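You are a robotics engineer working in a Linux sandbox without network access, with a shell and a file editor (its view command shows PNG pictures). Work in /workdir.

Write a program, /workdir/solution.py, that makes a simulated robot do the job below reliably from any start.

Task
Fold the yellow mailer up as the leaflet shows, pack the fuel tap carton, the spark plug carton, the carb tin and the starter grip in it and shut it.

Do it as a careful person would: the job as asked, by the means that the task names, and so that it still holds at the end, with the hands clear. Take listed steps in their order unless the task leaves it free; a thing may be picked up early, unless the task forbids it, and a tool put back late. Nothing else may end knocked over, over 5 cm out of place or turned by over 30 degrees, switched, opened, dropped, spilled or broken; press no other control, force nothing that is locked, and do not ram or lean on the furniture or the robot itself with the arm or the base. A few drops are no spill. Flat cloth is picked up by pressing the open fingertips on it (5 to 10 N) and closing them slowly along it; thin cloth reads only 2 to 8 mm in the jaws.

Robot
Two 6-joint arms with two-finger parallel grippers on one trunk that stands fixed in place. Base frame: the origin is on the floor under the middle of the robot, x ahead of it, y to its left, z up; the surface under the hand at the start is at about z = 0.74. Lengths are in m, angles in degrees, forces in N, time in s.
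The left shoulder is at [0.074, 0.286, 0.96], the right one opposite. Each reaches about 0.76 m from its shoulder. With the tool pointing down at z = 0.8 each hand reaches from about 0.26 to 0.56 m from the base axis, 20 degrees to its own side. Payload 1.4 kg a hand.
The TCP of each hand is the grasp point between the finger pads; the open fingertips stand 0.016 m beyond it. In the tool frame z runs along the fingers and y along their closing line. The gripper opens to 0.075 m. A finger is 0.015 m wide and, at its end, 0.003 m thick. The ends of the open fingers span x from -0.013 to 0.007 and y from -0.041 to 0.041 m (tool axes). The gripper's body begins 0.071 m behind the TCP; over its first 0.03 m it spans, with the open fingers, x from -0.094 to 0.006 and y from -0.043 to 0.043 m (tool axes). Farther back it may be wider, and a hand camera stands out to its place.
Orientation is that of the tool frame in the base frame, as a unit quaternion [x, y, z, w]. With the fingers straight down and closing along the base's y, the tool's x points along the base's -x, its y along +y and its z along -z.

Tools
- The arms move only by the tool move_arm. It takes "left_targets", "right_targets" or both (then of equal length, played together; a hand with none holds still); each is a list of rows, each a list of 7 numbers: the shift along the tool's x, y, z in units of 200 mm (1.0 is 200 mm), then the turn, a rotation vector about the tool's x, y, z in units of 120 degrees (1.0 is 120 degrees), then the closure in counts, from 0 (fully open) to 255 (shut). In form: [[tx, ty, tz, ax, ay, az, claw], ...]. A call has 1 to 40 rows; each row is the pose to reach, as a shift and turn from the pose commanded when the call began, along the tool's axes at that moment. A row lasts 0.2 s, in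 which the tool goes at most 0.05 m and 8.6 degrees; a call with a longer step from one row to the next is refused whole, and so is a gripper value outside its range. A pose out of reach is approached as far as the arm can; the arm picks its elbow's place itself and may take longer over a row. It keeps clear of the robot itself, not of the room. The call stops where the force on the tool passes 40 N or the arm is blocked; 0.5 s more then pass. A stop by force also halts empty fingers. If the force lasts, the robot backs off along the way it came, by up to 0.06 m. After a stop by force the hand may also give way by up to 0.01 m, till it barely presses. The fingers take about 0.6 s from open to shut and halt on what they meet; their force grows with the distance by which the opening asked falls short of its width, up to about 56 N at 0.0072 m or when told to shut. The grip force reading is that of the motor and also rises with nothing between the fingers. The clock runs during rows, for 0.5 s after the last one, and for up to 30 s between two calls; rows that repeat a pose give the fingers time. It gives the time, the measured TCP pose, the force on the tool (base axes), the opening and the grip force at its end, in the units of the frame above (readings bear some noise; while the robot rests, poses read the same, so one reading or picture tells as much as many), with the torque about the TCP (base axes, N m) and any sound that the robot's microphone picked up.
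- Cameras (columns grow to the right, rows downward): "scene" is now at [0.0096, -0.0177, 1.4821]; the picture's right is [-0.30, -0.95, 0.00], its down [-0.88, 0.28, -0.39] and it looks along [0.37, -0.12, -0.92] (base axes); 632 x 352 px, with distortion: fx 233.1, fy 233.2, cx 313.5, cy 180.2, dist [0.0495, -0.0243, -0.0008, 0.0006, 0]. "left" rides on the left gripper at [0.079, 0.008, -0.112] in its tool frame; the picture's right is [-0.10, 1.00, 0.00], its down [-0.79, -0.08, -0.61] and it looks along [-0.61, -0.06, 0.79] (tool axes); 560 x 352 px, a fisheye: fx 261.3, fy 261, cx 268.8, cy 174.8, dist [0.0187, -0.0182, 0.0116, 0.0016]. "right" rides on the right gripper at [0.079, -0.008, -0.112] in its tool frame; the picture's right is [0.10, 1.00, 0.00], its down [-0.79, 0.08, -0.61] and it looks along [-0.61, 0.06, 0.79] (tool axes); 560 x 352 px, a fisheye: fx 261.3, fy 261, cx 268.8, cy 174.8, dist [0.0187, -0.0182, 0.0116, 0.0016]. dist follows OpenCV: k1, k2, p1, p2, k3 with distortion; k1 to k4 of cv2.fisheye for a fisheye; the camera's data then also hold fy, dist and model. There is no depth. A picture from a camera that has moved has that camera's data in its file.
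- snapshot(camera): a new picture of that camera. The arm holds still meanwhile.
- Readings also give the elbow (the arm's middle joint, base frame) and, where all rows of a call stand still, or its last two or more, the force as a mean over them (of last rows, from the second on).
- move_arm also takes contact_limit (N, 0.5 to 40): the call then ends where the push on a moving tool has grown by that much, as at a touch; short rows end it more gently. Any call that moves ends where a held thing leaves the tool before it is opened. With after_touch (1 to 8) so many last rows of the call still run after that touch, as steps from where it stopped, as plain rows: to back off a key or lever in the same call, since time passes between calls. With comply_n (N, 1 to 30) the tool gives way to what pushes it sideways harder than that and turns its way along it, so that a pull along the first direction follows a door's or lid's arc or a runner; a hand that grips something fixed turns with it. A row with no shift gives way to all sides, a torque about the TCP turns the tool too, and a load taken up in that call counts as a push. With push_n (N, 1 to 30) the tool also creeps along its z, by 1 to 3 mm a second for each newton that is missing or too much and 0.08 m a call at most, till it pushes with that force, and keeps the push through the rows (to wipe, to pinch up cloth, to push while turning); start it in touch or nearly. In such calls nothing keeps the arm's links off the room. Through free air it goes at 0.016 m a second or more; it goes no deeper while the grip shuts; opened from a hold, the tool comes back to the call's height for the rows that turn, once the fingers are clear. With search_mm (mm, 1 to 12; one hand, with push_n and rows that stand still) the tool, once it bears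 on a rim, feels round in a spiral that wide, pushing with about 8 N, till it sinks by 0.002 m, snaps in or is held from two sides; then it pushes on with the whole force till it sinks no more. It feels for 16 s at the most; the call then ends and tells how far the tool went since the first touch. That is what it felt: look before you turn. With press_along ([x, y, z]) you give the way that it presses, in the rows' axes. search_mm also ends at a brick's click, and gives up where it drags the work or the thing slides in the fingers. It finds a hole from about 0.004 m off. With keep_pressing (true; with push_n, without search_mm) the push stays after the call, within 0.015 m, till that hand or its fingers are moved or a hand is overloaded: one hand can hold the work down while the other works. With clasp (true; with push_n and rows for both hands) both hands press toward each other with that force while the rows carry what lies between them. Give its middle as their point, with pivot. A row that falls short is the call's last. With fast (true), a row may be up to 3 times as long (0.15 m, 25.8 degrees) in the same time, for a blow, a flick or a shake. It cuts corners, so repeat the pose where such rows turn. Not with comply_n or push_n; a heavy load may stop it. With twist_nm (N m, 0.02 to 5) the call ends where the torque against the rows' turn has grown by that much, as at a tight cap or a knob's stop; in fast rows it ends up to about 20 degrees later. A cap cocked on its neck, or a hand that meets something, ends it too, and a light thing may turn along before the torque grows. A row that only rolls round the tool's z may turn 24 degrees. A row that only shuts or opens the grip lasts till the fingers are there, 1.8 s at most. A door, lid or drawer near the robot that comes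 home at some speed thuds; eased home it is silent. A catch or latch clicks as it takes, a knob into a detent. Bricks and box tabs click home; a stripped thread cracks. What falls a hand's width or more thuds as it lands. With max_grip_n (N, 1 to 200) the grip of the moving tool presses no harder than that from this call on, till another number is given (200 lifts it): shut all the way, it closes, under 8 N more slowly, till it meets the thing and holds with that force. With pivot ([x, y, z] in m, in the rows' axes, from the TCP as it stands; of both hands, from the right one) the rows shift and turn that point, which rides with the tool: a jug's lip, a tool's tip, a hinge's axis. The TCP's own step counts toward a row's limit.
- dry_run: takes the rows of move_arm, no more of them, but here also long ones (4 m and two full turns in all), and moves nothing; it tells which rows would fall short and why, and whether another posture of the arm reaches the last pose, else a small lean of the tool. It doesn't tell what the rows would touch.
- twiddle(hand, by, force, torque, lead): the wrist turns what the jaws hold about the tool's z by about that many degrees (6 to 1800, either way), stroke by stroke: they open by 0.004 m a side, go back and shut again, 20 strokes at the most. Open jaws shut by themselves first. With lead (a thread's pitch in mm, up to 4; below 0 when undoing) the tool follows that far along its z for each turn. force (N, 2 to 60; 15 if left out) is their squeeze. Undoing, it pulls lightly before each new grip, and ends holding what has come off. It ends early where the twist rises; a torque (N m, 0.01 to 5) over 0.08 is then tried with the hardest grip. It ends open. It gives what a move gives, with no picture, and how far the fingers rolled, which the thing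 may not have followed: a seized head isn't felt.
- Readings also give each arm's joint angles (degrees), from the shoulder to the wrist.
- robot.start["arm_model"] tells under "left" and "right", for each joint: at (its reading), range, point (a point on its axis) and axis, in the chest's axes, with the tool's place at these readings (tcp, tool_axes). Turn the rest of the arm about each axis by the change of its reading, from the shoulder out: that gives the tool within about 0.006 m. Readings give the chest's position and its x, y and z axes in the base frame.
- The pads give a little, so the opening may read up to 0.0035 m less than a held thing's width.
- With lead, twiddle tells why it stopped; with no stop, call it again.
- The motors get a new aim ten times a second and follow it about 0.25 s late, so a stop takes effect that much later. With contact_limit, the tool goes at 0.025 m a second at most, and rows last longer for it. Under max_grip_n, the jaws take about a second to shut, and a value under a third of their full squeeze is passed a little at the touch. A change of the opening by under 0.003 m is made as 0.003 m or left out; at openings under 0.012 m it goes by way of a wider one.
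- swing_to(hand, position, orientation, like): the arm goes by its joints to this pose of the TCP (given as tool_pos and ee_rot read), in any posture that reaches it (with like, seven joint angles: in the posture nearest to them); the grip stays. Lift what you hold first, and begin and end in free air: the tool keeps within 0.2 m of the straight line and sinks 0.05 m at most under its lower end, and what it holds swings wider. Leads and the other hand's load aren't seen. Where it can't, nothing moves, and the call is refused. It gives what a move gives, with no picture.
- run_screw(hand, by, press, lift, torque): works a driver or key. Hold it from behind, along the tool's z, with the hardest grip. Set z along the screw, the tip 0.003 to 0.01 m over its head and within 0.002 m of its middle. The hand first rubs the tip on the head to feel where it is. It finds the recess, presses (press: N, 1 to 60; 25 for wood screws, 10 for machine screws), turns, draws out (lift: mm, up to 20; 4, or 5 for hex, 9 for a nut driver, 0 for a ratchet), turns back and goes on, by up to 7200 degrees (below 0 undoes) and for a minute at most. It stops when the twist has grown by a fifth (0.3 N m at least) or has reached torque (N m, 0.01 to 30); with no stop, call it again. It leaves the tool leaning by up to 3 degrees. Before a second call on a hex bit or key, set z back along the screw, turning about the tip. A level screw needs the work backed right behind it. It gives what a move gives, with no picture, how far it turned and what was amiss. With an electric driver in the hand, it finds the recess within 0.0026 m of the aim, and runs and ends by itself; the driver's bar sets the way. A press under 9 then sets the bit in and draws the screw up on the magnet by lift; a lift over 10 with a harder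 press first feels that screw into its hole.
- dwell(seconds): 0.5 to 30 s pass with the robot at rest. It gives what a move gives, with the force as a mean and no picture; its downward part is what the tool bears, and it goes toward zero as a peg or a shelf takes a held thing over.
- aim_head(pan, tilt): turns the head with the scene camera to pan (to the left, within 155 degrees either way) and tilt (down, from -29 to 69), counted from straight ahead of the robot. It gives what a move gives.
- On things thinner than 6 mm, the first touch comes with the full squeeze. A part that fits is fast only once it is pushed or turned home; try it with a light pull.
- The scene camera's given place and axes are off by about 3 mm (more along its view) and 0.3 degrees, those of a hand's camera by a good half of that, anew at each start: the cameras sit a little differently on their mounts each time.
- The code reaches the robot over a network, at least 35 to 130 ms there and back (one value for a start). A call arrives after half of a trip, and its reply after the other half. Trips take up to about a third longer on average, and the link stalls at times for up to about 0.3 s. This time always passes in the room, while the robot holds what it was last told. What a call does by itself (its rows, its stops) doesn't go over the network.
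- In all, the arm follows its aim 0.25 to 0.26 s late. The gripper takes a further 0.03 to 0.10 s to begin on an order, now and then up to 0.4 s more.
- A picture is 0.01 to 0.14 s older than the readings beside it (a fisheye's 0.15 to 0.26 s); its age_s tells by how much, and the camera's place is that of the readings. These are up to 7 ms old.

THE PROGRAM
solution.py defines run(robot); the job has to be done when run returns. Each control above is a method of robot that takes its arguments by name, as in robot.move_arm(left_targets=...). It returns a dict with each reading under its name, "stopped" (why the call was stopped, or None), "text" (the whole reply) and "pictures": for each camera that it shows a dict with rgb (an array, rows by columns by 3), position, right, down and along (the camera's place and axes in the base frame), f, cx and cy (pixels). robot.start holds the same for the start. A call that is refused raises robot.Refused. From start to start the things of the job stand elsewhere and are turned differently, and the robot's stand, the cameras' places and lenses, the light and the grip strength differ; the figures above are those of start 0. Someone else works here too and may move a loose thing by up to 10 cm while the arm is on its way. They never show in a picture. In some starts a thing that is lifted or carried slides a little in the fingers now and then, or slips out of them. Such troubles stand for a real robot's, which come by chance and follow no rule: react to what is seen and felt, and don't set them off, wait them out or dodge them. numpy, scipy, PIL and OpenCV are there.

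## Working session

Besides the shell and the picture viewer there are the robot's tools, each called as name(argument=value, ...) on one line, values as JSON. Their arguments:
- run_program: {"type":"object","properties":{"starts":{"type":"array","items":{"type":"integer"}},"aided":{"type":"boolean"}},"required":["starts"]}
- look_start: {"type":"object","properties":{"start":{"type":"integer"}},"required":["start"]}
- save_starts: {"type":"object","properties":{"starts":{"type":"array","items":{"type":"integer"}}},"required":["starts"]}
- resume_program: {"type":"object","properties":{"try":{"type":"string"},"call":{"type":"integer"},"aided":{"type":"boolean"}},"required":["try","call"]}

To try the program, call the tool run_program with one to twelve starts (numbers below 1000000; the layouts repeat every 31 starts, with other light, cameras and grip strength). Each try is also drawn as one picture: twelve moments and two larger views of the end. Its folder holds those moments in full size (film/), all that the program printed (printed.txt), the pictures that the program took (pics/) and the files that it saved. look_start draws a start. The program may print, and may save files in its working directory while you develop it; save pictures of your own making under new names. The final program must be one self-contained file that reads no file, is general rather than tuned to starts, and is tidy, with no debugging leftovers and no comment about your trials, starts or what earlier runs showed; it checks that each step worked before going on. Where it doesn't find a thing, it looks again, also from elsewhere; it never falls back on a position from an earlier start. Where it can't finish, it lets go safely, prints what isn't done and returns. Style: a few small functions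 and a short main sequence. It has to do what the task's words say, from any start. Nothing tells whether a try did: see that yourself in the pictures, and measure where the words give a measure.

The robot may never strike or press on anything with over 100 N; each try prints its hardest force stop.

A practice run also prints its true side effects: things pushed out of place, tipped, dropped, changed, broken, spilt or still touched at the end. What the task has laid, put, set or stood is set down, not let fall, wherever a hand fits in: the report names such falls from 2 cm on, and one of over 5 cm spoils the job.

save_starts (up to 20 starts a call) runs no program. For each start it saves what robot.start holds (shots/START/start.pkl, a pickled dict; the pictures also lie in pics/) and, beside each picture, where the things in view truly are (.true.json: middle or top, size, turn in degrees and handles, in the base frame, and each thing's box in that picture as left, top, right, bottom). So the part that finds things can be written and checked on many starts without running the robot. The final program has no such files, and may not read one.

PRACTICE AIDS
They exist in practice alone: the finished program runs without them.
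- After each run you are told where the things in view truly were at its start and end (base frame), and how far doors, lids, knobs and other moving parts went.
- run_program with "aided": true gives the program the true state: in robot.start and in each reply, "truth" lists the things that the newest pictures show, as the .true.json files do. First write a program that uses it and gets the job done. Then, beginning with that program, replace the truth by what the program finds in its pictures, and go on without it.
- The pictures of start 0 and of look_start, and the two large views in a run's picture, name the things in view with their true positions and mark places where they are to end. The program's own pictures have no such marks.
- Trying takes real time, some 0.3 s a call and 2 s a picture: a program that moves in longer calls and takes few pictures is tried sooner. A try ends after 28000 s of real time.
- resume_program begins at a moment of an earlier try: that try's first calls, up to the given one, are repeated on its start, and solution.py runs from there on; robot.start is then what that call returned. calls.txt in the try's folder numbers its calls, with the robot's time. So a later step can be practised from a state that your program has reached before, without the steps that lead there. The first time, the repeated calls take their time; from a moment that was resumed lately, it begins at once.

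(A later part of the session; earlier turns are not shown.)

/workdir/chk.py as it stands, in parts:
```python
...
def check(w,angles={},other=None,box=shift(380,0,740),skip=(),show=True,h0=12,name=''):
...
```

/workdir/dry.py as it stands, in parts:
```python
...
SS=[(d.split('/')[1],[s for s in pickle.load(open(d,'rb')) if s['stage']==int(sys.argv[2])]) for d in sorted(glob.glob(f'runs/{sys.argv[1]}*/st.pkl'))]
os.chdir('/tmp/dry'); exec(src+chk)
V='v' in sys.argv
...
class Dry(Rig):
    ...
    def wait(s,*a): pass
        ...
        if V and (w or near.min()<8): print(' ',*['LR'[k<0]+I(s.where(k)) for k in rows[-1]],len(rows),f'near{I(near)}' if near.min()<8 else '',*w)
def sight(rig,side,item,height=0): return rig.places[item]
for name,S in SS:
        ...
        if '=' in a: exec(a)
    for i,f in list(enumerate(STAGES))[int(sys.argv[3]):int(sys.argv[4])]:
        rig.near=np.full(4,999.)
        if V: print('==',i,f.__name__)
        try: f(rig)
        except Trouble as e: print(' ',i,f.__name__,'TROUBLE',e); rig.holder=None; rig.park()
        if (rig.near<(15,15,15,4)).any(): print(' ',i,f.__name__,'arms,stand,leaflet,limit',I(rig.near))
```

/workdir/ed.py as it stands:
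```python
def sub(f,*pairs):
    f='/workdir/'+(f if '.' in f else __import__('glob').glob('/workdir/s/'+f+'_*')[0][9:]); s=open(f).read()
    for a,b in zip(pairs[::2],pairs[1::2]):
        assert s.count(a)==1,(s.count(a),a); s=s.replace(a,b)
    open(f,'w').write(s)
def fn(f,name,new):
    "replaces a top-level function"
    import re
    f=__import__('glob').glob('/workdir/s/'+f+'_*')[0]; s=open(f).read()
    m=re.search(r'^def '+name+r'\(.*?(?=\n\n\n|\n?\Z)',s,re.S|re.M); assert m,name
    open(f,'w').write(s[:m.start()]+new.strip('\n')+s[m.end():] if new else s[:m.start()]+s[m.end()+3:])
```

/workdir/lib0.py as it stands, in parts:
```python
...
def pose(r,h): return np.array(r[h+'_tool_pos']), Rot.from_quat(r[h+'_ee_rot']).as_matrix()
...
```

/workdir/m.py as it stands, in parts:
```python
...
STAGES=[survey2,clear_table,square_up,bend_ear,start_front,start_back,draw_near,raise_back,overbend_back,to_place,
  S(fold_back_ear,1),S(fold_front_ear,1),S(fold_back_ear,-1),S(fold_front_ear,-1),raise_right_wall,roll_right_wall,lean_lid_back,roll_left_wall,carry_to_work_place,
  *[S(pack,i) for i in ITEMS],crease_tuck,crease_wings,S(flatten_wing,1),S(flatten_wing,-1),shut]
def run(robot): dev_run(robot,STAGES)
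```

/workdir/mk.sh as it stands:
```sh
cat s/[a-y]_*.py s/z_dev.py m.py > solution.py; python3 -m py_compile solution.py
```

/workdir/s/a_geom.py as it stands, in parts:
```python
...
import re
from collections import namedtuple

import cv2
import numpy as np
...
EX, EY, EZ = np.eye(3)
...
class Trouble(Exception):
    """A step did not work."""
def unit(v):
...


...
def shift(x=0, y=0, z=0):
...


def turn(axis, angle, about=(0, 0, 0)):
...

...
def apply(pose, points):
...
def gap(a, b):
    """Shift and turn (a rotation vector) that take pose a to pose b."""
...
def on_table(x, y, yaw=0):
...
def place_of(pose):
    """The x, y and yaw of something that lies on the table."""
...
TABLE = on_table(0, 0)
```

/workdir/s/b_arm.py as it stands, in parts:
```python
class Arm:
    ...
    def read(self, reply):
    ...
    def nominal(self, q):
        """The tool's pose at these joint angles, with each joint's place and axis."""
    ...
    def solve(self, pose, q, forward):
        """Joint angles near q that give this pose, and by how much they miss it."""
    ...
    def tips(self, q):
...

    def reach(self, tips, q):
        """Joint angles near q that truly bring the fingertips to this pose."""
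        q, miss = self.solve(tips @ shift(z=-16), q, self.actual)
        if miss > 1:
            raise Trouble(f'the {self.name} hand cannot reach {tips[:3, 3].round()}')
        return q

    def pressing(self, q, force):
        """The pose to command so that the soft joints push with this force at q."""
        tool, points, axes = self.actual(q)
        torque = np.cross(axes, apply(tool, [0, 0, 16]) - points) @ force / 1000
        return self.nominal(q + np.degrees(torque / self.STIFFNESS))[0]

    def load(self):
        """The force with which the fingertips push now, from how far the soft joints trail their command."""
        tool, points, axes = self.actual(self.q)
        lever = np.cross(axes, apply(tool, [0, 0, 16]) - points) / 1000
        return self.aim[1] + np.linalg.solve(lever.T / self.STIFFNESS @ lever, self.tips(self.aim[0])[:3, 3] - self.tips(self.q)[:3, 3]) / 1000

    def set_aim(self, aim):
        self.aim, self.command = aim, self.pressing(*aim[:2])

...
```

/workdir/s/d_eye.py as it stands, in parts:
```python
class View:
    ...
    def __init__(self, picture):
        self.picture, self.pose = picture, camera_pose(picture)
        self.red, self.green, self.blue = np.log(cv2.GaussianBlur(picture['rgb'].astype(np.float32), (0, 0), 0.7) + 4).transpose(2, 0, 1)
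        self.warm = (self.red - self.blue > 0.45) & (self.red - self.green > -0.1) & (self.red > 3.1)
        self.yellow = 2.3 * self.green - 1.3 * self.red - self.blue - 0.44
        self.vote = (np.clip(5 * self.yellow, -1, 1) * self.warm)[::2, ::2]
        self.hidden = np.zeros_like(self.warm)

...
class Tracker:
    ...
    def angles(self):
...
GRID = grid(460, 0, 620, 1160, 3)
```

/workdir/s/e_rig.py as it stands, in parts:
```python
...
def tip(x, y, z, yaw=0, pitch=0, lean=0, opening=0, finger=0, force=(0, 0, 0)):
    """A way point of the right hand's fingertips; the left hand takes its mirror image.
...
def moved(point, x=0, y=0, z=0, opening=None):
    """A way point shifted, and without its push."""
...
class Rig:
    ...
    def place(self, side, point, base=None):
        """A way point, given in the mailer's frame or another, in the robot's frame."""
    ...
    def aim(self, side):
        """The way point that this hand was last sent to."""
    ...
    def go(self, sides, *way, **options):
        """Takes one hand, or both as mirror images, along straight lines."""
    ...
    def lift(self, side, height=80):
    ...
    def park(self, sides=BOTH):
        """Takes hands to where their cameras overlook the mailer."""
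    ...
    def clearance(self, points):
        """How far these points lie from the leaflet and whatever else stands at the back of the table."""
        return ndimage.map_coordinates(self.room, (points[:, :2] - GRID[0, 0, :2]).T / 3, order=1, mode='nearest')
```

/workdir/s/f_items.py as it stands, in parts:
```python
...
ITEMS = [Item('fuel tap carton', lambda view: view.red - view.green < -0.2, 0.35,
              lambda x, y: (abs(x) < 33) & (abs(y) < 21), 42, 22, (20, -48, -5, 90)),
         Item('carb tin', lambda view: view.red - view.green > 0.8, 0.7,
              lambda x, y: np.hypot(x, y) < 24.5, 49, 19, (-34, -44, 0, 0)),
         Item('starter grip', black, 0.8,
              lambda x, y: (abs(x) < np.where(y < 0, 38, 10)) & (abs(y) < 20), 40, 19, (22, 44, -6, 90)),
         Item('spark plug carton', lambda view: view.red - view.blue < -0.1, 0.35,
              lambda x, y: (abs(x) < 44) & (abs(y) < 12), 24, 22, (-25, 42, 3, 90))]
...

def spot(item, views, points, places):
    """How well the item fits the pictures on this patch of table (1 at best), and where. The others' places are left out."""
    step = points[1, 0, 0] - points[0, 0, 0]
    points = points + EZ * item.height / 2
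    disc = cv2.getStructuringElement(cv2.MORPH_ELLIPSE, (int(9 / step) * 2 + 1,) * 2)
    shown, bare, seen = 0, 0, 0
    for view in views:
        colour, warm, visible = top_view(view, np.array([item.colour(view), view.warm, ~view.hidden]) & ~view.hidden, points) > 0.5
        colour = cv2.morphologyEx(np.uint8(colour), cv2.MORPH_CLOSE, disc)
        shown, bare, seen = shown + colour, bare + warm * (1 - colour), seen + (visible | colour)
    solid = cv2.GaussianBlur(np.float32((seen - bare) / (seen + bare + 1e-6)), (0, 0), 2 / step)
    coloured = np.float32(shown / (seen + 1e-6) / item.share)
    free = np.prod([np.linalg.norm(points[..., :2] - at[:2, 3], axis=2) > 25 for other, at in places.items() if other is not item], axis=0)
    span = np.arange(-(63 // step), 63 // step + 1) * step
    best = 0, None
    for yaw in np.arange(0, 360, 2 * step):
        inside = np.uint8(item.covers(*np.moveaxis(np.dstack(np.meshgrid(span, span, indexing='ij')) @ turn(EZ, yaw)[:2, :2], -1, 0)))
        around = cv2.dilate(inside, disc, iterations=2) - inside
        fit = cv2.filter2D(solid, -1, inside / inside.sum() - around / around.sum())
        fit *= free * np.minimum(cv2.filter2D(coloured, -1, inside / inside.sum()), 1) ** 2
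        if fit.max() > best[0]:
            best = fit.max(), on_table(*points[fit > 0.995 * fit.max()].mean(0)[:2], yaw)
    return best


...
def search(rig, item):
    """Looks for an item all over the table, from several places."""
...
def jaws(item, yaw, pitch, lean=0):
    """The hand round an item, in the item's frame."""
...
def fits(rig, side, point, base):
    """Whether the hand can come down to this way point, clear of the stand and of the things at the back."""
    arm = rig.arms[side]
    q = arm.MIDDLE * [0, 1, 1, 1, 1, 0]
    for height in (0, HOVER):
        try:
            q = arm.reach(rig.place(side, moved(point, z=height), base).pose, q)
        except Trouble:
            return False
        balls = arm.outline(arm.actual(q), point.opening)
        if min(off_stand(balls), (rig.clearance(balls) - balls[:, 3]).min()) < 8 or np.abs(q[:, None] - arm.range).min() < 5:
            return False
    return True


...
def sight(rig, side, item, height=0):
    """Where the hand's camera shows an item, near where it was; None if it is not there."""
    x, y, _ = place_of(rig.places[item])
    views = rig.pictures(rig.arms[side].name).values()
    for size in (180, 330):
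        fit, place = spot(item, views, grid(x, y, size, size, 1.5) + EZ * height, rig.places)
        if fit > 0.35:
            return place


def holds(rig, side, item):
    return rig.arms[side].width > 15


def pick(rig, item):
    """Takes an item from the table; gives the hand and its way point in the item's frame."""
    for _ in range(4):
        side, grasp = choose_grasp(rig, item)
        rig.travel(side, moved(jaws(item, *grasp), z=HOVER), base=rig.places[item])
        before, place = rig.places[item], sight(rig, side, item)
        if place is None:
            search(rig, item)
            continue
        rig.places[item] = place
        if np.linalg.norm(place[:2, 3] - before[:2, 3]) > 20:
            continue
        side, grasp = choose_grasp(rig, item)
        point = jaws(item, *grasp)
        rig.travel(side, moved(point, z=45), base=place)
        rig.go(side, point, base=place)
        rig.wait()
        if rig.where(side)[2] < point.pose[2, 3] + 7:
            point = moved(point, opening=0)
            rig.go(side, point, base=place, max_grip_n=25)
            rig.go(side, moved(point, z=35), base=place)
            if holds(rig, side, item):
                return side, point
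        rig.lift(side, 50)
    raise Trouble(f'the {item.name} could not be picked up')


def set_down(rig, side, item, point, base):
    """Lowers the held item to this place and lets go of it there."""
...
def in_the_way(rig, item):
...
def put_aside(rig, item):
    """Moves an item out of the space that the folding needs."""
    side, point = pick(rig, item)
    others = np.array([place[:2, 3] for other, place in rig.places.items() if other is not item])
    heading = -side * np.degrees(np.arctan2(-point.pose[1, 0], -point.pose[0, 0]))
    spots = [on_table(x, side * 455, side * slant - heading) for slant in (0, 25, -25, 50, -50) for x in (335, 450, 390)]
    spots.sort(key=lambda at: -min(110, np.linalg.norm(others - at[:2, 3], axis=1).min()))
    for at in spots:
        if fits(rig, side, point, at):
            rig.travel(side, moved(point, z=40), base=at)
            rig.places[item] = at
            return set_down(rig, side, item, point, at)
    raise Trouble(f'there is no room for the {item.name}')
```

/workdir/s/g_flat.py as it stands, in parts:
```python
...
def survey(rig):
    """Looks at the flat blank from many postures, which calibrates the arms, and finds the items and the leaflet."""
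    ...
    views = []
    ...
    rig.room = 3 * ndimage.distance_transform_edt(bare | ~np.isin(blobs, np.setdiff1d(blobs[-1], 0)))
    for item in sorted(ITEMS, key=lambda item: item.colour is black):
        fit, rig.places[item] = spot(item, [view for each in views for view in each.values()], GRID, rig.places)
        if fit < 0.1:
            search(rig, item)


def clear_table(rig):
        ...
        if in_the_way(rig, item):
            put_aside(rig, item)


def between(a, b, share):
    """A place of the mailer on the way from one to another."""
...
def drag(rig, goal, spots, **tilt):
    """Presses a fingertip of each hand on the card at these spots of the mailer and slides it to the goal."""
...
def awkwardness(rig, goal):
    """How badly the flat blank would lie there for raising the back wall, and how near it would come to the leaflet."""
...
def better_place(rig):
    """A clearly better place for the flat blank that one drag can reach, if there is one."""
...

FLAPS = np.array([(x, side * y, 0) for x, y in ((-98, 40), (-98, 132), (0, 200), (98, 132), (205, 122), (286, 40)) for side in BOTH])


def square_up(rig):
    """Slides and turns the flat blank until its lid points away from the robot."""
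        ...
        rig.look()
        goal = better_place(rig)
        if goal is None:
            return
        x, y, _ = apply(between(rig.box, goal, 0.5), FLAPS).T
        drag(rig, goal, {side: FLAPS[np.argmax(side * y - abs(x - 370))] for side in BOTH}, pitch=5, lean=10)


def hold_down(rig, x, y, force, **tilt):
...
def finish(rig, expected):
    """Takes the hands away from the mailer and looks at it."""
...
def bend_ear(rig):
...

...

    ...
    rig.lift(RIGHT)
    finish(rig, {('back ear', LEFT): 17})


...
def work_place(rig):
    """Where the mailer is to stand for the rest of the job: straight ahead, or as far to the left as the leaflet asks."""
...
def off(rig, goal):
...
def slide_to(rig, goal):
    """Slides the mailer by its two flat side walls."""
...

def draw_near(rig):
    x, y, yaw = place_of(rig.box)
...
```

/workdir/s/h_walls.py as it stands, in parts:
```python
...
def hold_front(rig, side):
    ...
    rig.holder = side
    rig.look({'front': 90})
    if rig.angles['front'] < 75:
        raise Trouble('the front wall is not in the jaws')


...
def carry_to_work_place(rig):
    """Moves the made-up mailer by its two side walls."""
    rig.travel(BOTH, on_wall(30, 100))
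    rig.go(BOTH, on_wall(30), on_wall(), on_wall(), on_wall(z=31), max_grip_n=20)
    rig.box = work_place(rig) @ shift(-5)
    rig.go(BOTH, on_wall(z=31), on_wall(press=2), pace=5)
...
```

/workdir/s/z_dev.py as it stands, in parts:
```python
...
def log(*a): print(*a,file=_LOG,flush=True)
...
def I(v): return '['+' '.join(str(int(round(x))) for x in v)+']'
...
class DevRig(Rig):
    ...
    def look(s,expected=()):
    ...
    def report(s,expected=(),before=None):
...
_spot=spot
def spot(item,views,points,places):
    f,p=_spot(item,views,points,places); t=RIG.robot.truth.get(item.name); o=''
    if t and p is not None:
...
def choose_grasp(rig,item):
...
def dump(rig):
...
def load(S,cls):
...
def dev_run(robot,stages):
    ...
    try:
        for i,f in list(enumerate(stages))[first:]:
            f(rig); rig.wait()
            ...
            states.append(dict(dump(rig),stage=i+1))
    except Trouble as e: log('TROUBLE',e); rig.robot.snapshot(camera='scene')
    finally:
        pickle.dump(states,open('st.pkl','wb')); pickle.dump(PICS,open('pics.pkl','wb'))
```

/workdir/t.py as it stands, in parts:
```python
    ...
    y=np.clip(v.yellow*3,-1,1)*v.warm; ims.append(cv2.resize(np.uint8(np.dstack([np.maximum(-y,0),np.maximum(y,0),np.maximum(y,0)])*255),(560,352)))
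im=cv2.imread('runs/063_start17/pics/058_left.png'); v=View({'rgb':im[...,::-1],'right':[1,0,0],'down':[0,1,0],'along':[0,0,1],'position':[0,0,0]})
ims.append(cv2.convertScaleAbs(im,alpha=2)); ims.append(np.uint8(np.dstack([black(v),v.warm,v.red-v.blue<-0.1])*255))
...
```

View /workdir/v/a.png

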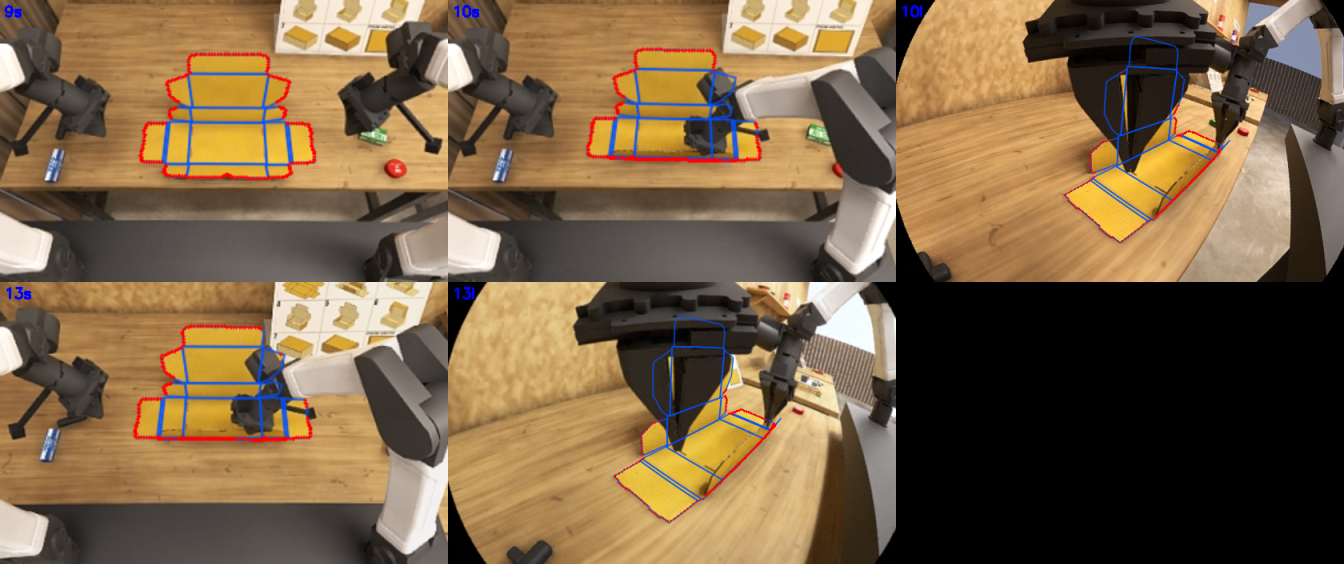

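```bash
cd /workdir; f=$(ls runs/063_start17/pics/05[6-9]_left.png | head -1); echo $f; sed -i "s#runs/063_start17/pics/058_left.png#$f#" t.py; python3 t.py && echo ok
```

```text
ls: cannot access 'runs/063_start17/pics/05[6-9]_left.png': No such file or directory
[ WARN:0@0.188] global loadsave.cpp:275 findDecoder imread_(''): can't open/read file: check file path/integrity
Traceback (most recent call last):
  File "/workdir/t.py", line 6, in <module>
    im=cv2.imread(''); v=View({'rgb':im[...,::-1],'right':[1,0,0],'down':[0,1,0],'along':[0,0,1],'position':[0,0,0]})
                                     ~~^^^^^^^^^^
TypeError: 'NoneType' object is not subscriptable
```

```bash
cd /workdir; ls runs/063_start17/pics/*.png | sed 's#.*/##' | sed -n 28,44p | tr '\n' ' '; ls runs/063_start17/pics/*.png | wc -l; du -sh runs; df -h . | tail -1
```

```text
045_right.png 048_scene.png 049_left.png 050_right.png 053_scene.png 054_left.png 055_right.png 060_left.png 064_left.png 084_right.png 102_left.png 106_scene.png 107_left.png 108_right.png 111_scene.png 112_left.png 113_right.png 97
1.6G	runs
/dev/vda        252G  3.1G   79G   4% /
```

```bash
cd /workdir; sed -i "s#imread('')#imread('runs/063_start17/pics/060_left.png')#" t.py; python3 t.py && echo ok
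```

```text
ok
```

View /workdir/v/a.png

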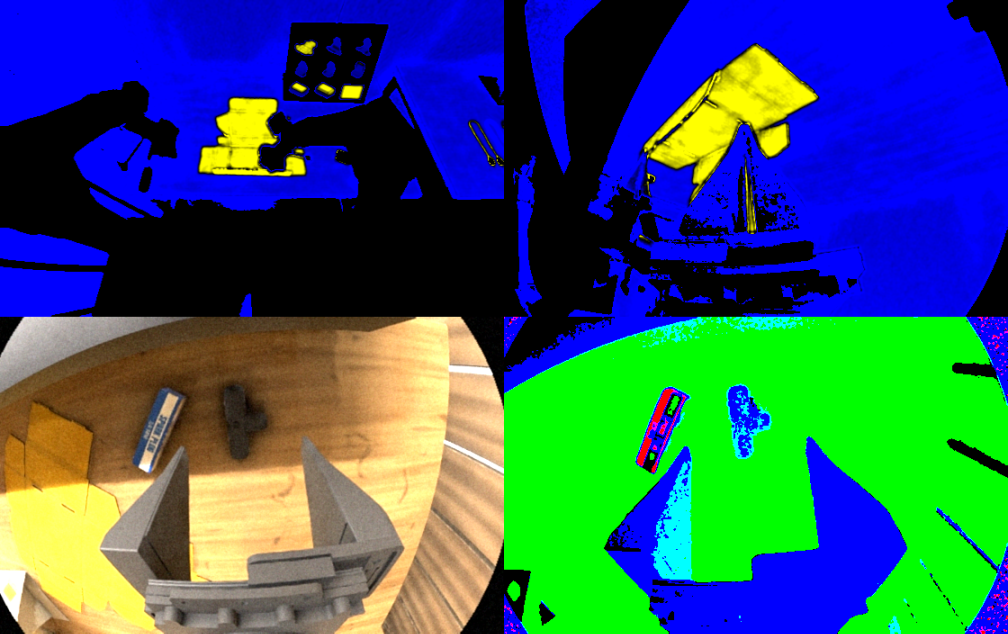

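```bash
cd /workdir; grep -h "blocked" runs/0[3-6]*/calls.txt | cut -c1-200 | head; cat > t.py <<'E'
import glob,pickle,os
os.makedirs('/tmp/dry',exist_ok=True)
src=''.join(open(f).read() for f in sorted(glob.glob('s/*.py'))); os.chdir('/tmp/dry'); exec(src)
for s in (15,1,20):
    for st in (3,5):
        rig=load([x for x in pickle.load(open(f'/workdir/runs/063_start{s}/st.pkl','rb')) if x['stage']==st][0],Rig); a=rig.arms[-1]
        p=rig.place(-1,tip(50,45,2,lean=28,pitch=18,yaw=-20,force=-16*EZ)); q=a.reach(p.pose,a.q)
        c=a.pressing(q,p.force); q2=a.solve(c,q,a.nominal)[0]
        print(s,I(place_of(rig.box)),gap(a.nominal(q)[0],c),q,q2-q)
print(a.range)
E
python3 t.py; grep -n "" runs/063_start15/calls.txt | sed -n '162,166p' | cut -c1-300
```

```text
15 [385 -2 4] [-69.1 -64.  -69.3 -14.8  13.7   0.7] [ 37.   45.9 102.2   2.   86.5  60.8] [ 0.   5.6  3.4 10.9  3.1 -1.9]
15 [388 -3 4] [-69.5 -63.7 -69.6 -14.8  13.8   0.7] [ 36.7  46.1 101.6   2.3  86.5  60.7] [ 0.   5.6  3.4 10.9  3.1 -1.9]
1 [381 -22 3] [-70.  -62.3 -66.7 -14.5  13.8   0.7] [ 35.6  44.7 104.6   1.2  88.1  60.7] [ 0.   5.5  3.4 10.8  3.3 -1.9]
1 [383 -22 3] [-70.3 -62.3 -67.1 -14.5  13.9   0.7] [ 35.5  45.  104.1   1.5  88.2  60.9] [ 0.   5.5  3.4 10.8  3.3 -1.9]
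20 [356 -14 -1] [-63.9 -65.2 -69.5 -15.3  13.1   0.8] [ 41.3  38.8 114.6  -9.2  93.7  65.7] [ 0.   5.2  3.3 11.4  2.2 -1.9]
20 [357 -13 -1] [-64.1 -65.2 -69.7 -15.3  13.2   0.8] [ 41.3  39.  114.4  -9.   93.9  65.9] [ 0.   5.2  3.3 11.4  2.2 -1.9]
[[-148.  173.]
 [ -88.  118.]
 [   2.  175.]
 [ -88.   88.]
 [   2.  178.]
 [-118.  118.]]
162:162 263.0 s move_arm
163:163 269.7 s move_arm
164:164 269.8 s snapshot
```

```bash
cd /workdir; python3 - <<'E'
import json,glob
N=set()
for f in glob.glob('shots/*/pics/*.true.json'):
    d=json.load(open(f)); d=d if isinstance(d,list) else d.get('things',d)
    for t in d: N.add(t['name'])
print([n for n in N if 'mailer' not in n])
import cv2,numpy as np
fs=sorted(glob.glob('runs/063_start17/pics/0[0-5]*_left.png')); ims=[cv2.imread(f)[::-1,::-1] for f in fs[4:10]]
cv2.imwrite('v/a.png',cv2.resize(np.vstack([np.hstack(ims[:3]),np.hstack(ims[3:6])]),None,fx=.75,fy=.75))
E
```

```text
['starter grip', 'spark plug carton', 'fuel tap carton', 'carb tin']
```

View /workdir/v/a.png

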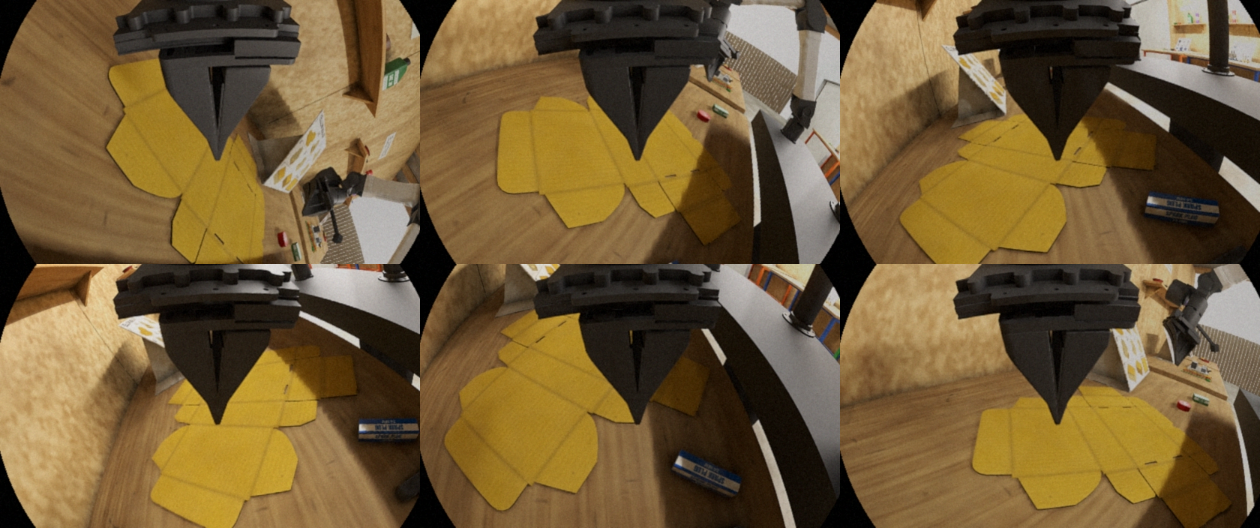

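```bash
cd /workdir; cat > t.py <<'E'
from ed import *
# ---- arm
sub('b','''    def reach(self, tips, q):
        """Joint angles near q that truly bring the fingertips to this pose."""
        q, miss = self.solve(tips @ shift(z=-16), q, self.actual)
        if miss > 1:
            raise Trouble(f'the {self.name} hand cannot reach {tips[:3, 3].round()}')
        return q
''','''    def reach(self, tips, q, slack=15):
        """Joint angles near q that truly bring the fingertips to this pose; to get far, the hand may lean by slack."""
        axis = unit(np.cross(tips[:3, 2], tips[:3, 3] - self.points[1]))
        for lean in np.arange(0, slack + 1, 1.5):
            found, miss = self.solve(turn(axis, lean, tips[:3, 3]) @ tips @ shift(z=-16), q, self.actual)
            if miss < 1 and found[2] > 18:
                return found
        raise Trouble(f'the {self.name} hand cannot reach {tips[:3, 3].round()}')
''',
'''        return self.nominal(q + np.degrees(torque / self.STIFFNESS))[0]
''','''        bend = np.degrees(torque / self.STIFFNESS)
        trail = np.linalg.norm(np.radians(bend) @ np.cross(axes, tool[:3, 3] - points))
        return self.nominal(q + bend * 108 / max(trail, 108))[0]
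''',
'push with this force at q."""','push with this force at q, as far as they can without a stop."""')
s=open('s/b_arm.py').read(); a=s.index('    def load(self)'); b=s.index('    def set_aim'); open('s/b_arm.py','w').write(s[:a]+s[b:])
# ---- eye
sub('d',"""        self.warm = (self.red - self.blue > 0.45) & (self.red - self.green > -0.1) & (self.red > 3.1)
""","""        warmth = self.red - self.blue
        self.black = (self.red < 4.5) & (warmth < 2.65 - self.red / 2) & (warmth > -0.25) & (abs(self.red - self.green - 0.15) < 0.35)
        self.warm = (warmth > 0.45) & (self.red - self.green > -0.1) & (self.red > 3.1)
""","1) * self.warm)[::2, ::2]","1) * (self.warm & ~self.black))[::2, ::2]")
fn('f','black','''
def blue(view):
    return view.red - view.blue < -0.1


def black(view):
    return view.black & ~ndimage.binary_dilation(ndimage.binary_opening(blue(view)), iterations=7)
''')
sub('f',"lambda view: view.red - view.blue < -0.1, 0.35","blue, 0.35",
'def spot(item, views, points, places):','def spot(item, views, points):'," The others' places are left out.","",
"""    free = np.prod([np.linalg.norm(points[..., :2] - at[:2, 3], axis=2) > 25 for other, at in places.items() if other is not item], axis=0)
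""","","free * ","","GRID, rig.places","GRID",", rig.places)\n        if fit > 0.35",")\n        if fit > 0.35",
".pose, q)\n        except",".pose, q, slack=0)\n        except",
"rig.arms[side].width > 15","abs(rig.arms[side].width - item.width) < 9",
"""        rig.lift(side, 50)
    raise""","""            rig.go(side, moved(point, z=2), moved(jaws(item, *grasp), z=2), base=place)
        rig.lift(side, 60)
    raise""")
sub('g',"GRID, rig.places","GRID","sorted(ITEMS, key=lambda item: item.colour is black)","ITEMS")
sub('z',"def spot(item,views,points,places):\n    f,p=_spot(item,views,points,places)","def spot(item,views,points):\n    f,p=_spot(item,views,points)")
sub('e','''stands at the back of the table."""
        return ndimage.map_coordinates(self.room, (points[:, :2] - GRID[0, 0, :2]).T / 3, order=1, mode='nearest')''',
'''leans back at the far side of the table."""
        feet = points[:, :2] - np.outer(points[:, 2] - TABLE[2, 3], (0.3, 0))
        return ndimage.map_coordinates(self.room, (feet - GRID[0, 0, :2]).T / 3, order=1, mode='nearest')''')
# ---- drag spots
sub('g','''        x, y, _ = apply(between(rig.box, goal, 0.5), FLAPS).T
        drag(rig, goal, {side: FLAPS[np.argmax(side * y - abs(x - 370))] for side in BOTH}, pitch=5, lean=10)
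''','''        drag(rig, goal, {side: drag_spot(rig, side, goal) for side in BOTH}, pitch=5, lean=10)
''',
'def square_up(rig):','''def drag_spot(rig, side, goal):
    """The flap farthest to a hand's side on which it can go along to the goal."""
    x, y, _ = apply(between(rig.box, goal, 0.5), FLAPS).T
    for flap in FLAPS[np.argsort(abs(x - 370) - side * y)]:
        ends = [apply(at, flap) for at in (rig.box, goal)]
        if all(end[0] > rig.edge + 20 and fits(rig, side, tip(end[0], -side * end[1], 3, pitch=5, lean=10), TABLE) for end in ends):
            return flap
    raise Trouble('the blank is out of reach')


def square_up(rig):''',
"""        rig.park()
        rig.look()
        goal = better_place(rig)
        if goal is None:
            return
""","""        goal = better_place(rig)
        if goal is None:
            return
""",
"for side in BOTH}, pitch=5, lean=10)\n","for side in BOTH}, pitch=5, lean=10)\n        finish(rig, {})\n",
"""    finish(rig, {('back ear', LEFT): 17})
""","""    finish(rig, {('back ear', LEFT): 14})
    if rig.angles['back ear', LEFT] < 5:
        raise Trouble('the ear has not curled up')
""",
"""            put_aside(rig, item)
""","""            put_aside(rig, item)
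    finish(rig, {})
""")
sub('h',"""    rig.look({'front': 90})
    if rig.angles['front'] < 75:
        raise Trouble('the front wall is not in the jaws')
""","""    if rig.arms[side].width < 1.5:
        raise Trouble('the front wall is not in the jaws')
    rig.look({'front': 90})
""")
sub('f',"""            rig.places[item] = at
            return set_down(rig, side, item, point, at)
""","""            set_down(rig, side, item, point, at)
            rig.places[item] = at
            return find_again(rig, side, item)
""",
"""        before, place = rig.places[item], sight(rig, side, item)
        if place is None:
            search(rig, item)
            continue
        rig.places[item] = place
        if np.linalg.norm(place[:2, 3] - before[:2, 3]) > 20:
            continue
        side, grasp = choose_grasp(rig, item)
""","""        if not find_again(rig, side, item):
            continue
        place, (side, grasp) = rig.places[item], choose_grasp(rig, item)
""",
"def holds(",'''def find_again(rig, side, item):
    """Measures an item's place anew; tells whether it lay under the hand, as expected."""
    before, place = rig.places[item], sight(rig, side, item)
    if place is None:
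        search(rig, item)
        return False
    rig.places[item] = place
    return np.linalg.norm(place[:2, 3] - before[:2, 3]) < 20


def holds(''')
E
python3 t.py; cat > s/j_main.py <<'E'


def withdraw(rig):
    """Opens jaws that grip something, and backs both hands away."""
    rig.holder = None
    for side, arm in rig.arms.items():
        point = moved(rig.aim(side))
        if arm.width > point.opening + 1.5:
            point = moved(point, opening=min(arm.width + 24, 75))
        out = point._replace(pose=point.pose @ shift(z=-55))
        with suppress(Trouble):
            rig.go(side, point, point, out, moved(out, z=30))
    rig.park()


def past(crease, angle):
    return lambda rig: rig.angles[crease] > angle


def always(rig):
    return True


def step(goal, check, *actions):
    return goal, check, [action if isinstance(action, tuple) else (action,) for action in actions]


NAME = {LEFT: 'left', RIGHT: 'right'}
STEPS = [step('find the mailer and the items', always, survey),
         step('make room', lambda rig: not any(in_the_way(rig, item) for item in ITEMS), clear_table),
         step('crease the front wall', past('front', 18), square_up, bend_ear, start_front),
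         step('crease the back wall', past('back', 15), start_back),
         step('raise the back wall', past('back', 50), draw_near, raise_back),
         step('stand the back wall upright', past('back', 80), draw_near, overbend_back),
         *[step(f'fold in the {NAME[side]} {ear}', past((ear, side), 70), slide_to_work_place, (fold, side))
           for side in BOTH for ear, fold in (('back ear', fold_back_ear), ('front ear', fold_front_ear))],
         step('raise the right wall', past(('outer', RIGHT), 30), raise_right_wall),
         step('roll the right wall in', past(('outer', RIGHT), 80), roll_right_wall),
         step('lean the lid back', always, lean_lid_back),
         step('roll the left wall in', past(('outer', LEFT), 80), roll_left_wall),
         *[step(f'pack the {item.name}', always, carry_to_work_place, (pack, item)) for item in ITEMS],
         step('fold the tuck flap', past('tuck', 40), crease_tuck),
         step('crease the wings', lambda rig: all(rig.angles['wing', side] > 35 for side in BOTH), crease_wings),
         *[step(f'fold in the {NAME[side]} wing', past(('wing', side), 75), (flatten_wing, side)) for side in BOTH],
         step('shut the lid', past('lid', 85), shut)]


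def carry_out(rig, check, actions):
    """Does a step until its check passes, three times at most."""
    for _ in range(3):
        try:
            for action, *arguments in actions:
                action(rig, *arguments)
            if check(rig):
                return True
        except Trouble as trouble:
            print(trouble)
            withdraw(rig)
            rig.look()
    return False
E
cat > t.py <<'E'
from ed import *
sub('a',"from collections import namedtuple\n","from collections import namedtuple\nfrom contextlib import suppress\n")
sub('g',"def draw_near(rig):",'''def slide_to_work_place(rig):
    if not rig.holder:
        slide_to(rig, work_place(rig))


def draw_near(rig):''')
sub('h','''by its two side walls."""
''','''by its two side walls."""
    if not off(rig, work_place(rig) @ shift(-5)):
        return
''')
s=open('s/z_dev.py').read(); a=s.index("        for i,f in list(enumerate(stages))"); b=s.index("    except Trouble as e: log('TROUBLE'")
s=s[:a]+'''        for i,(goal,check,actions) in list(enumerate(stages))[first:]:
            def chk(rig):
                ok=check(rig)
                if not ok: log(' CHECK FAILED')
                return ok
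            if not carry_out(rig,chk,actions): raise Trouble(goal)
            rig.wait()
            log(f'== {i} {goal} c{rig.robot.n} t{rig.robot.t:.0f}')
            states.append(dict(dump(rig),stage=i+1))
'''+s[b:]+'''def print(*a): log(' SAY',*a)
_survey=survey
def survey2(rig): _survey(rig); rig.report(); log('edge',round(rig.edge),'work',I(place_of(work_place(rig))))
STEPS[0]=step('survey',always,survey2)
'''
s=s.replace("open('pics.pkl','wb'))\n\n","open('pics.pkl','wb'))\n")
open('s/z_dev.py','w').write(s)
open('m.py','w').write("def run(robot): dev_run(robot,STEPS)\n")
sub('dry.py',"for i,f in list(enumerate(STAGES))","for i,(goal,_,acts) in list(enumerate(STEPS))","if V: print('==',i,f.__name__)","if V: print('==',i,goal)",
"try: f(rig)","try: [f(rig,*a) for f,*a in acts]","print(' ',i,f.__name__,'TROUBLE',e)","print(' ',i,goal,'TROUBLE',e)","print(' ',i,f.__name__,'arms","print(' ',i,goal,'arms",
"exec(src+chk)","exec(src+chk); del print")
E
python3 t.py; sh mk.sh; tail -22 s/z_dev.py; python3 dry.py 063_start[012] 1 1 23 2>&1 | tail -50
```

```text
    if 'arm_model' in robot.start and robot.start['time']<0.01: rig=DevRig(Count(robot)); first=0
    else:
        S=[s for f in sorted(glob.glob('/workdir/runs/*/st.pkl')) for s in pickle.load(open(f,'rb')) if abs(s['t']-robot.start['time'])<0.002][-1]
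        rig=load(S,DevRig); rig.robot=Count(robot,S['n']); first=S['stage']
    RIG=rig; states=[]
    try:
        for i,(goal,check,actions) in list(enumerate(stages))[first:]:
            def chk(rig):
                ok=check(rig)
                if not ok: log(' CHECK FAILED')
                return ok
            if not carry_out(rig,chk,actions): raise Trouble(goal)
            rig.wait()
            log(f'== {i} {goal} c{rig.robot.n} t{rig.robot.t:.0f}')
            states.append(dict(dump(rig),stage=i+1))
    except Trouble as e: log('TROUBLE',e); rig.robot.snapshot(camera='scene')
    finally:
        pickle.dump(states,open('st.pkl','wb')); pickle.dump(PICS,open('pics.pkl','wb'))
def print(*a): log(' SAY',*a)
_survey=survey
def survey2(rig): _survey(rig); rig.report(); log('edge',round(rig.edge),'work',I(place_of(work_place(rig))))
STEPS[0]=step('survey',always,survey2)
#### 063_start1 [437 -120 28]
  1 make room TROUBLE the carb tin could not be picked up
  4 raise the back wall arms,stand,leaflet,limit [52 28 278 1]
  5 stand the back wall upright arms,stand,leaflet,limit [170 73 322 1]
  14 pack the fuel tap carton TROUBLE the fuel tap carton could not be picked up
  15 pack the carb tin TROUBLE the carb tin could not be picked up
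  16 pack the starter grip TROUBLE the starter grip could not be picked up
  18 fold the tuck flap arms,stand,leaflet,limit [131 134 213 1]
#### 063_start14 [465 -13 88]
  1 make room TROUBLE the carb tin could not be picked up
  2 crease the front wall arms,stand,leaflet,limit [44 10 59 30]
  5 stand the back wall upright arms,stand,leaflet,limit [170 73 207 2]
  14 pack the fuel tap carton TROUBLE the fuel tap carton could not be picked up
  15 pack the carb tin TROUBLE the carb tin could not be picked up
  16 pack the starter grip TROUBLE the starter grip could not be picked up
#### 063_start15 [394 -6 17]
  1 make room TROUBLE the starter grip could not be picked up
  1 make room arms,stand,leaflet,limit [280 15 368 30]
  4 raise the back wall arms,stand,leaflet,limit [52 29 259 1]
  5 stand the back wall upright arms,stand,leaflet,limit [170 73 305 0]
  14 pack the fuel tap carton TROUBLE the fuel tap carton could not be picked up
  15 pack the carb tin TROUBLE the carb tin could not be picked up
  16 pack the starter grip TROUBLE the starter grip could not be picked up
  16 pack the starter grip arms,stand,leaflet,limit [468 15 370 30]
  18 fold the tuck flap arms,stand,leaflet,limit [131 134 201 2]
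#### 063_start17 [398 -44 57]
  1 make room TROUBLE the starter grip could not be picked up
  2 crease the front wall TROUBLE the blank is out of reach
  3 crease the back wall TROUBLE the left hand cannot reach [322. 145. 803.]
  4 raise the back wall TROUBLE the right hand cannot reach [ 581. -185.  850.]
  5 stand the back wall upright TROUBLE the right hand cannot reach [ 581. -185.  850.]
  6 fold in the left back ear TROUBLE the right hand cannot reach [ 581. -185.  850.]
  7 fold in the left front ear TROUBLE the right hand cannot reach [ 581. -185.  850.]
  8 fold in the right back ear TROUBLE the right hand cannot reach [ 581. -185.  850.]
  9 fold in the right front ear TROUBLE the right hand cannot reach [ 581. -185.  850.]
  10 raise the right wall TROUBLE the right hand cannot reach [ 607. -219.  810.]
  10 raise the right wall arms,stand,leaflet,limit [122 -11 174 36]
  11 roll the right wall in TROUBLE the right hand cannot reach [651. -76. 862.]
  11 roll the right wall in arms,stand,leaflet,limit [145 -5 174 36]
  13 roll the left wall in TROUBLE the left hand cannot reach [152.  72. 810.]
  14 pack the fuel tap carton TROUBLE the fuel tap carton could not be picked up
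  14 pack the fuel tap carton arms,stand,leaflet,limit [43 26 75 2]
  15 pack the carb tin TROUBLE the carb tin could not be picked up
  16 pack the starter grip TROUBLE the starter grip could not be picked up
  18 fold the tuck flap arms,stand,leaflet,limit [131 134 -10 9]
#### 063_start20 [410 -60 1]
  1 make room TROUBLE the carb tin could not be picked up
  14 pack the fuel tap carton TROUBLE the fuel tap carton could not be picked up
  15 pack the carb tin TROUBLE the carb tin could not be picked up
  16 pack the starter grip TROUBLE the starter grip could not be picked up
```

```bash
cd /workdir; cat > t.py <<'E'
from ed import *
sub('dry.py',"def sight(","def holds(*a): return True\ndef sight(")
fn('g','better_place','''
def better_places(rig):
    """Clearly better places for the flat blank that one drag can reach, the best first."""
    now = place_of(rig.box)[2]
    yaws = {np.clip(yaw, now - most, now + most) for yaw in (0, 8, 16) for most in (20, 35)}
    goals = [on_table(x, y, yaw) @ shift(-90) for x in range(405, 496, 10) for y in range(0, 121, 20) for yaw in yaws]
    costs = np.array([awkwardness(rig, goal) for goal in goals])
    return [goals[i] for i in np.argsort(costs)[:(costs < awkwardness(rig, rig.box) - 2).sum()]]
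''')
sub('g',"""            return flap
    raise Trouble('the blank is out of reach')
""","""            return flap
""","FLAPS[np.argsort(abs(x - 370) - side * y)]:","FLAPS[np.argsort(abs(x - 370) - side * y)[:5]]:",
"can go along to the goal.","can go along to the goal, if there is one.",
"((-98, 40), (-98, 132), (0, 200), (98, 132), (205, 122), (286, 40))","((-98, 40), (-98, 132), (0, 200), (0, 135), (98, 132), (205, 122), (286, 40))")
fn('g','square_up','''
def square_up(rig):
    """Slides and turns the flat blank until its lid points away from the robot."""
    for _ in range(7):
        for goal in better_places(rig)[:30]:
            spots = {side: drag_spot(rig, side, goal) for side in BOTH}
            if all(at is not None for at in spots.values()):
                drag(rig, goal, spots, pitch=5, lean=10)
                finish(rig, {})
                break
        else:
            return
''')
E
python3 t.py; time python3 dry.py 063_start17 1 1 3 v 2>&1 | cut -c1-150 | grep -v "^  L.*front ear\|back ear" | head -30
```

```text
#### 063_start17 [398 -44 57]
== 1 make room
== 2 crease the front wall
  L[98 -132 3] R[0 -135 3] 19  R:Ro=5f@12 L:LBe=5f@12
  L[190 -129 3] R[-44 -34 3] 23  R:Ro=5f@4 L:Lw=5f@22 L:LBe=5f@6 R:base=5f@20
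  L[190 -129 60] R[-44 -34 60] 17  L:Lw=5f@0 R:base=5f@0
  L[98 -132 3] R[0 -200 3] 19  R:Ri=5f@12 L:LBe=5f@12
  L[125 -64 3] R[-92 -206 3] 20  L:back=5f@19 L:LBe=5f@8 R:Ri=5f@12
  L[125 -64 60] R[-92 -206 60] 17  L:back=5f@0
  R[50 45 2] 28  R:base=0f@14
  L[92 -135 46] 37  L:LBe=3f@16
  R[50 45 82] 11  R:base=0f@0
  R[-82 20 2] 30  R:front=3f@14
  L[112 -98 26] 19  L:LBe=-1f@12
  L[-6 -96 192] 28  L:LBe=3f@0
  L[112 -96 25] R[-77 20 13] 29  L:LBe=-1f@28 R:front=3f@0
  L[112 -179 63] 14  L:LBe=-1f@0
  2 crease the front wall arms,stand,leaflet,limit [46 45 9 33]
real	0m7.858s
user	0m7.972s
sys	0m0.060s
```

```bash
cd /workdir; sh mk.sh; cat > lg.sh <<'E'
# lg.sh RUNPREFIX [FROMSTEP] [v]: logs without (with) the move lines
for d in $(ls -d /workdir/runs/$1*); do echo "#### $(basename $d)"; 
awk -v from="${2:-0}" 'BEGIN{on=(from==0)} /^== /{if(!seen && $2>=from) on=1; seen=1} on{print} /^== /{if($2+1>=from) on=1}' $d/log.txt | { if [ -n "$3" ]; then cat; else grep -v '^  \.\|^ spot\|^ grasp'; fi; } | sed 's/; the commanded pose is now the measured one//; s/(the readings are from after the stop)//; s/err\[-*[0-2] -*[0-2] -*[01]\]//; s/mis0.0[0-7]//; s/array//' | cut -c1-300 | awk '/^==|^TROUBLE/{print " "$1,$2,$(NF-1),$NF; next}{printf "%s |",$0}' | tr -s ' '; tail -5 $d/printed.txt 2>/dev/null; done
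E
```

```text
(no output)
```

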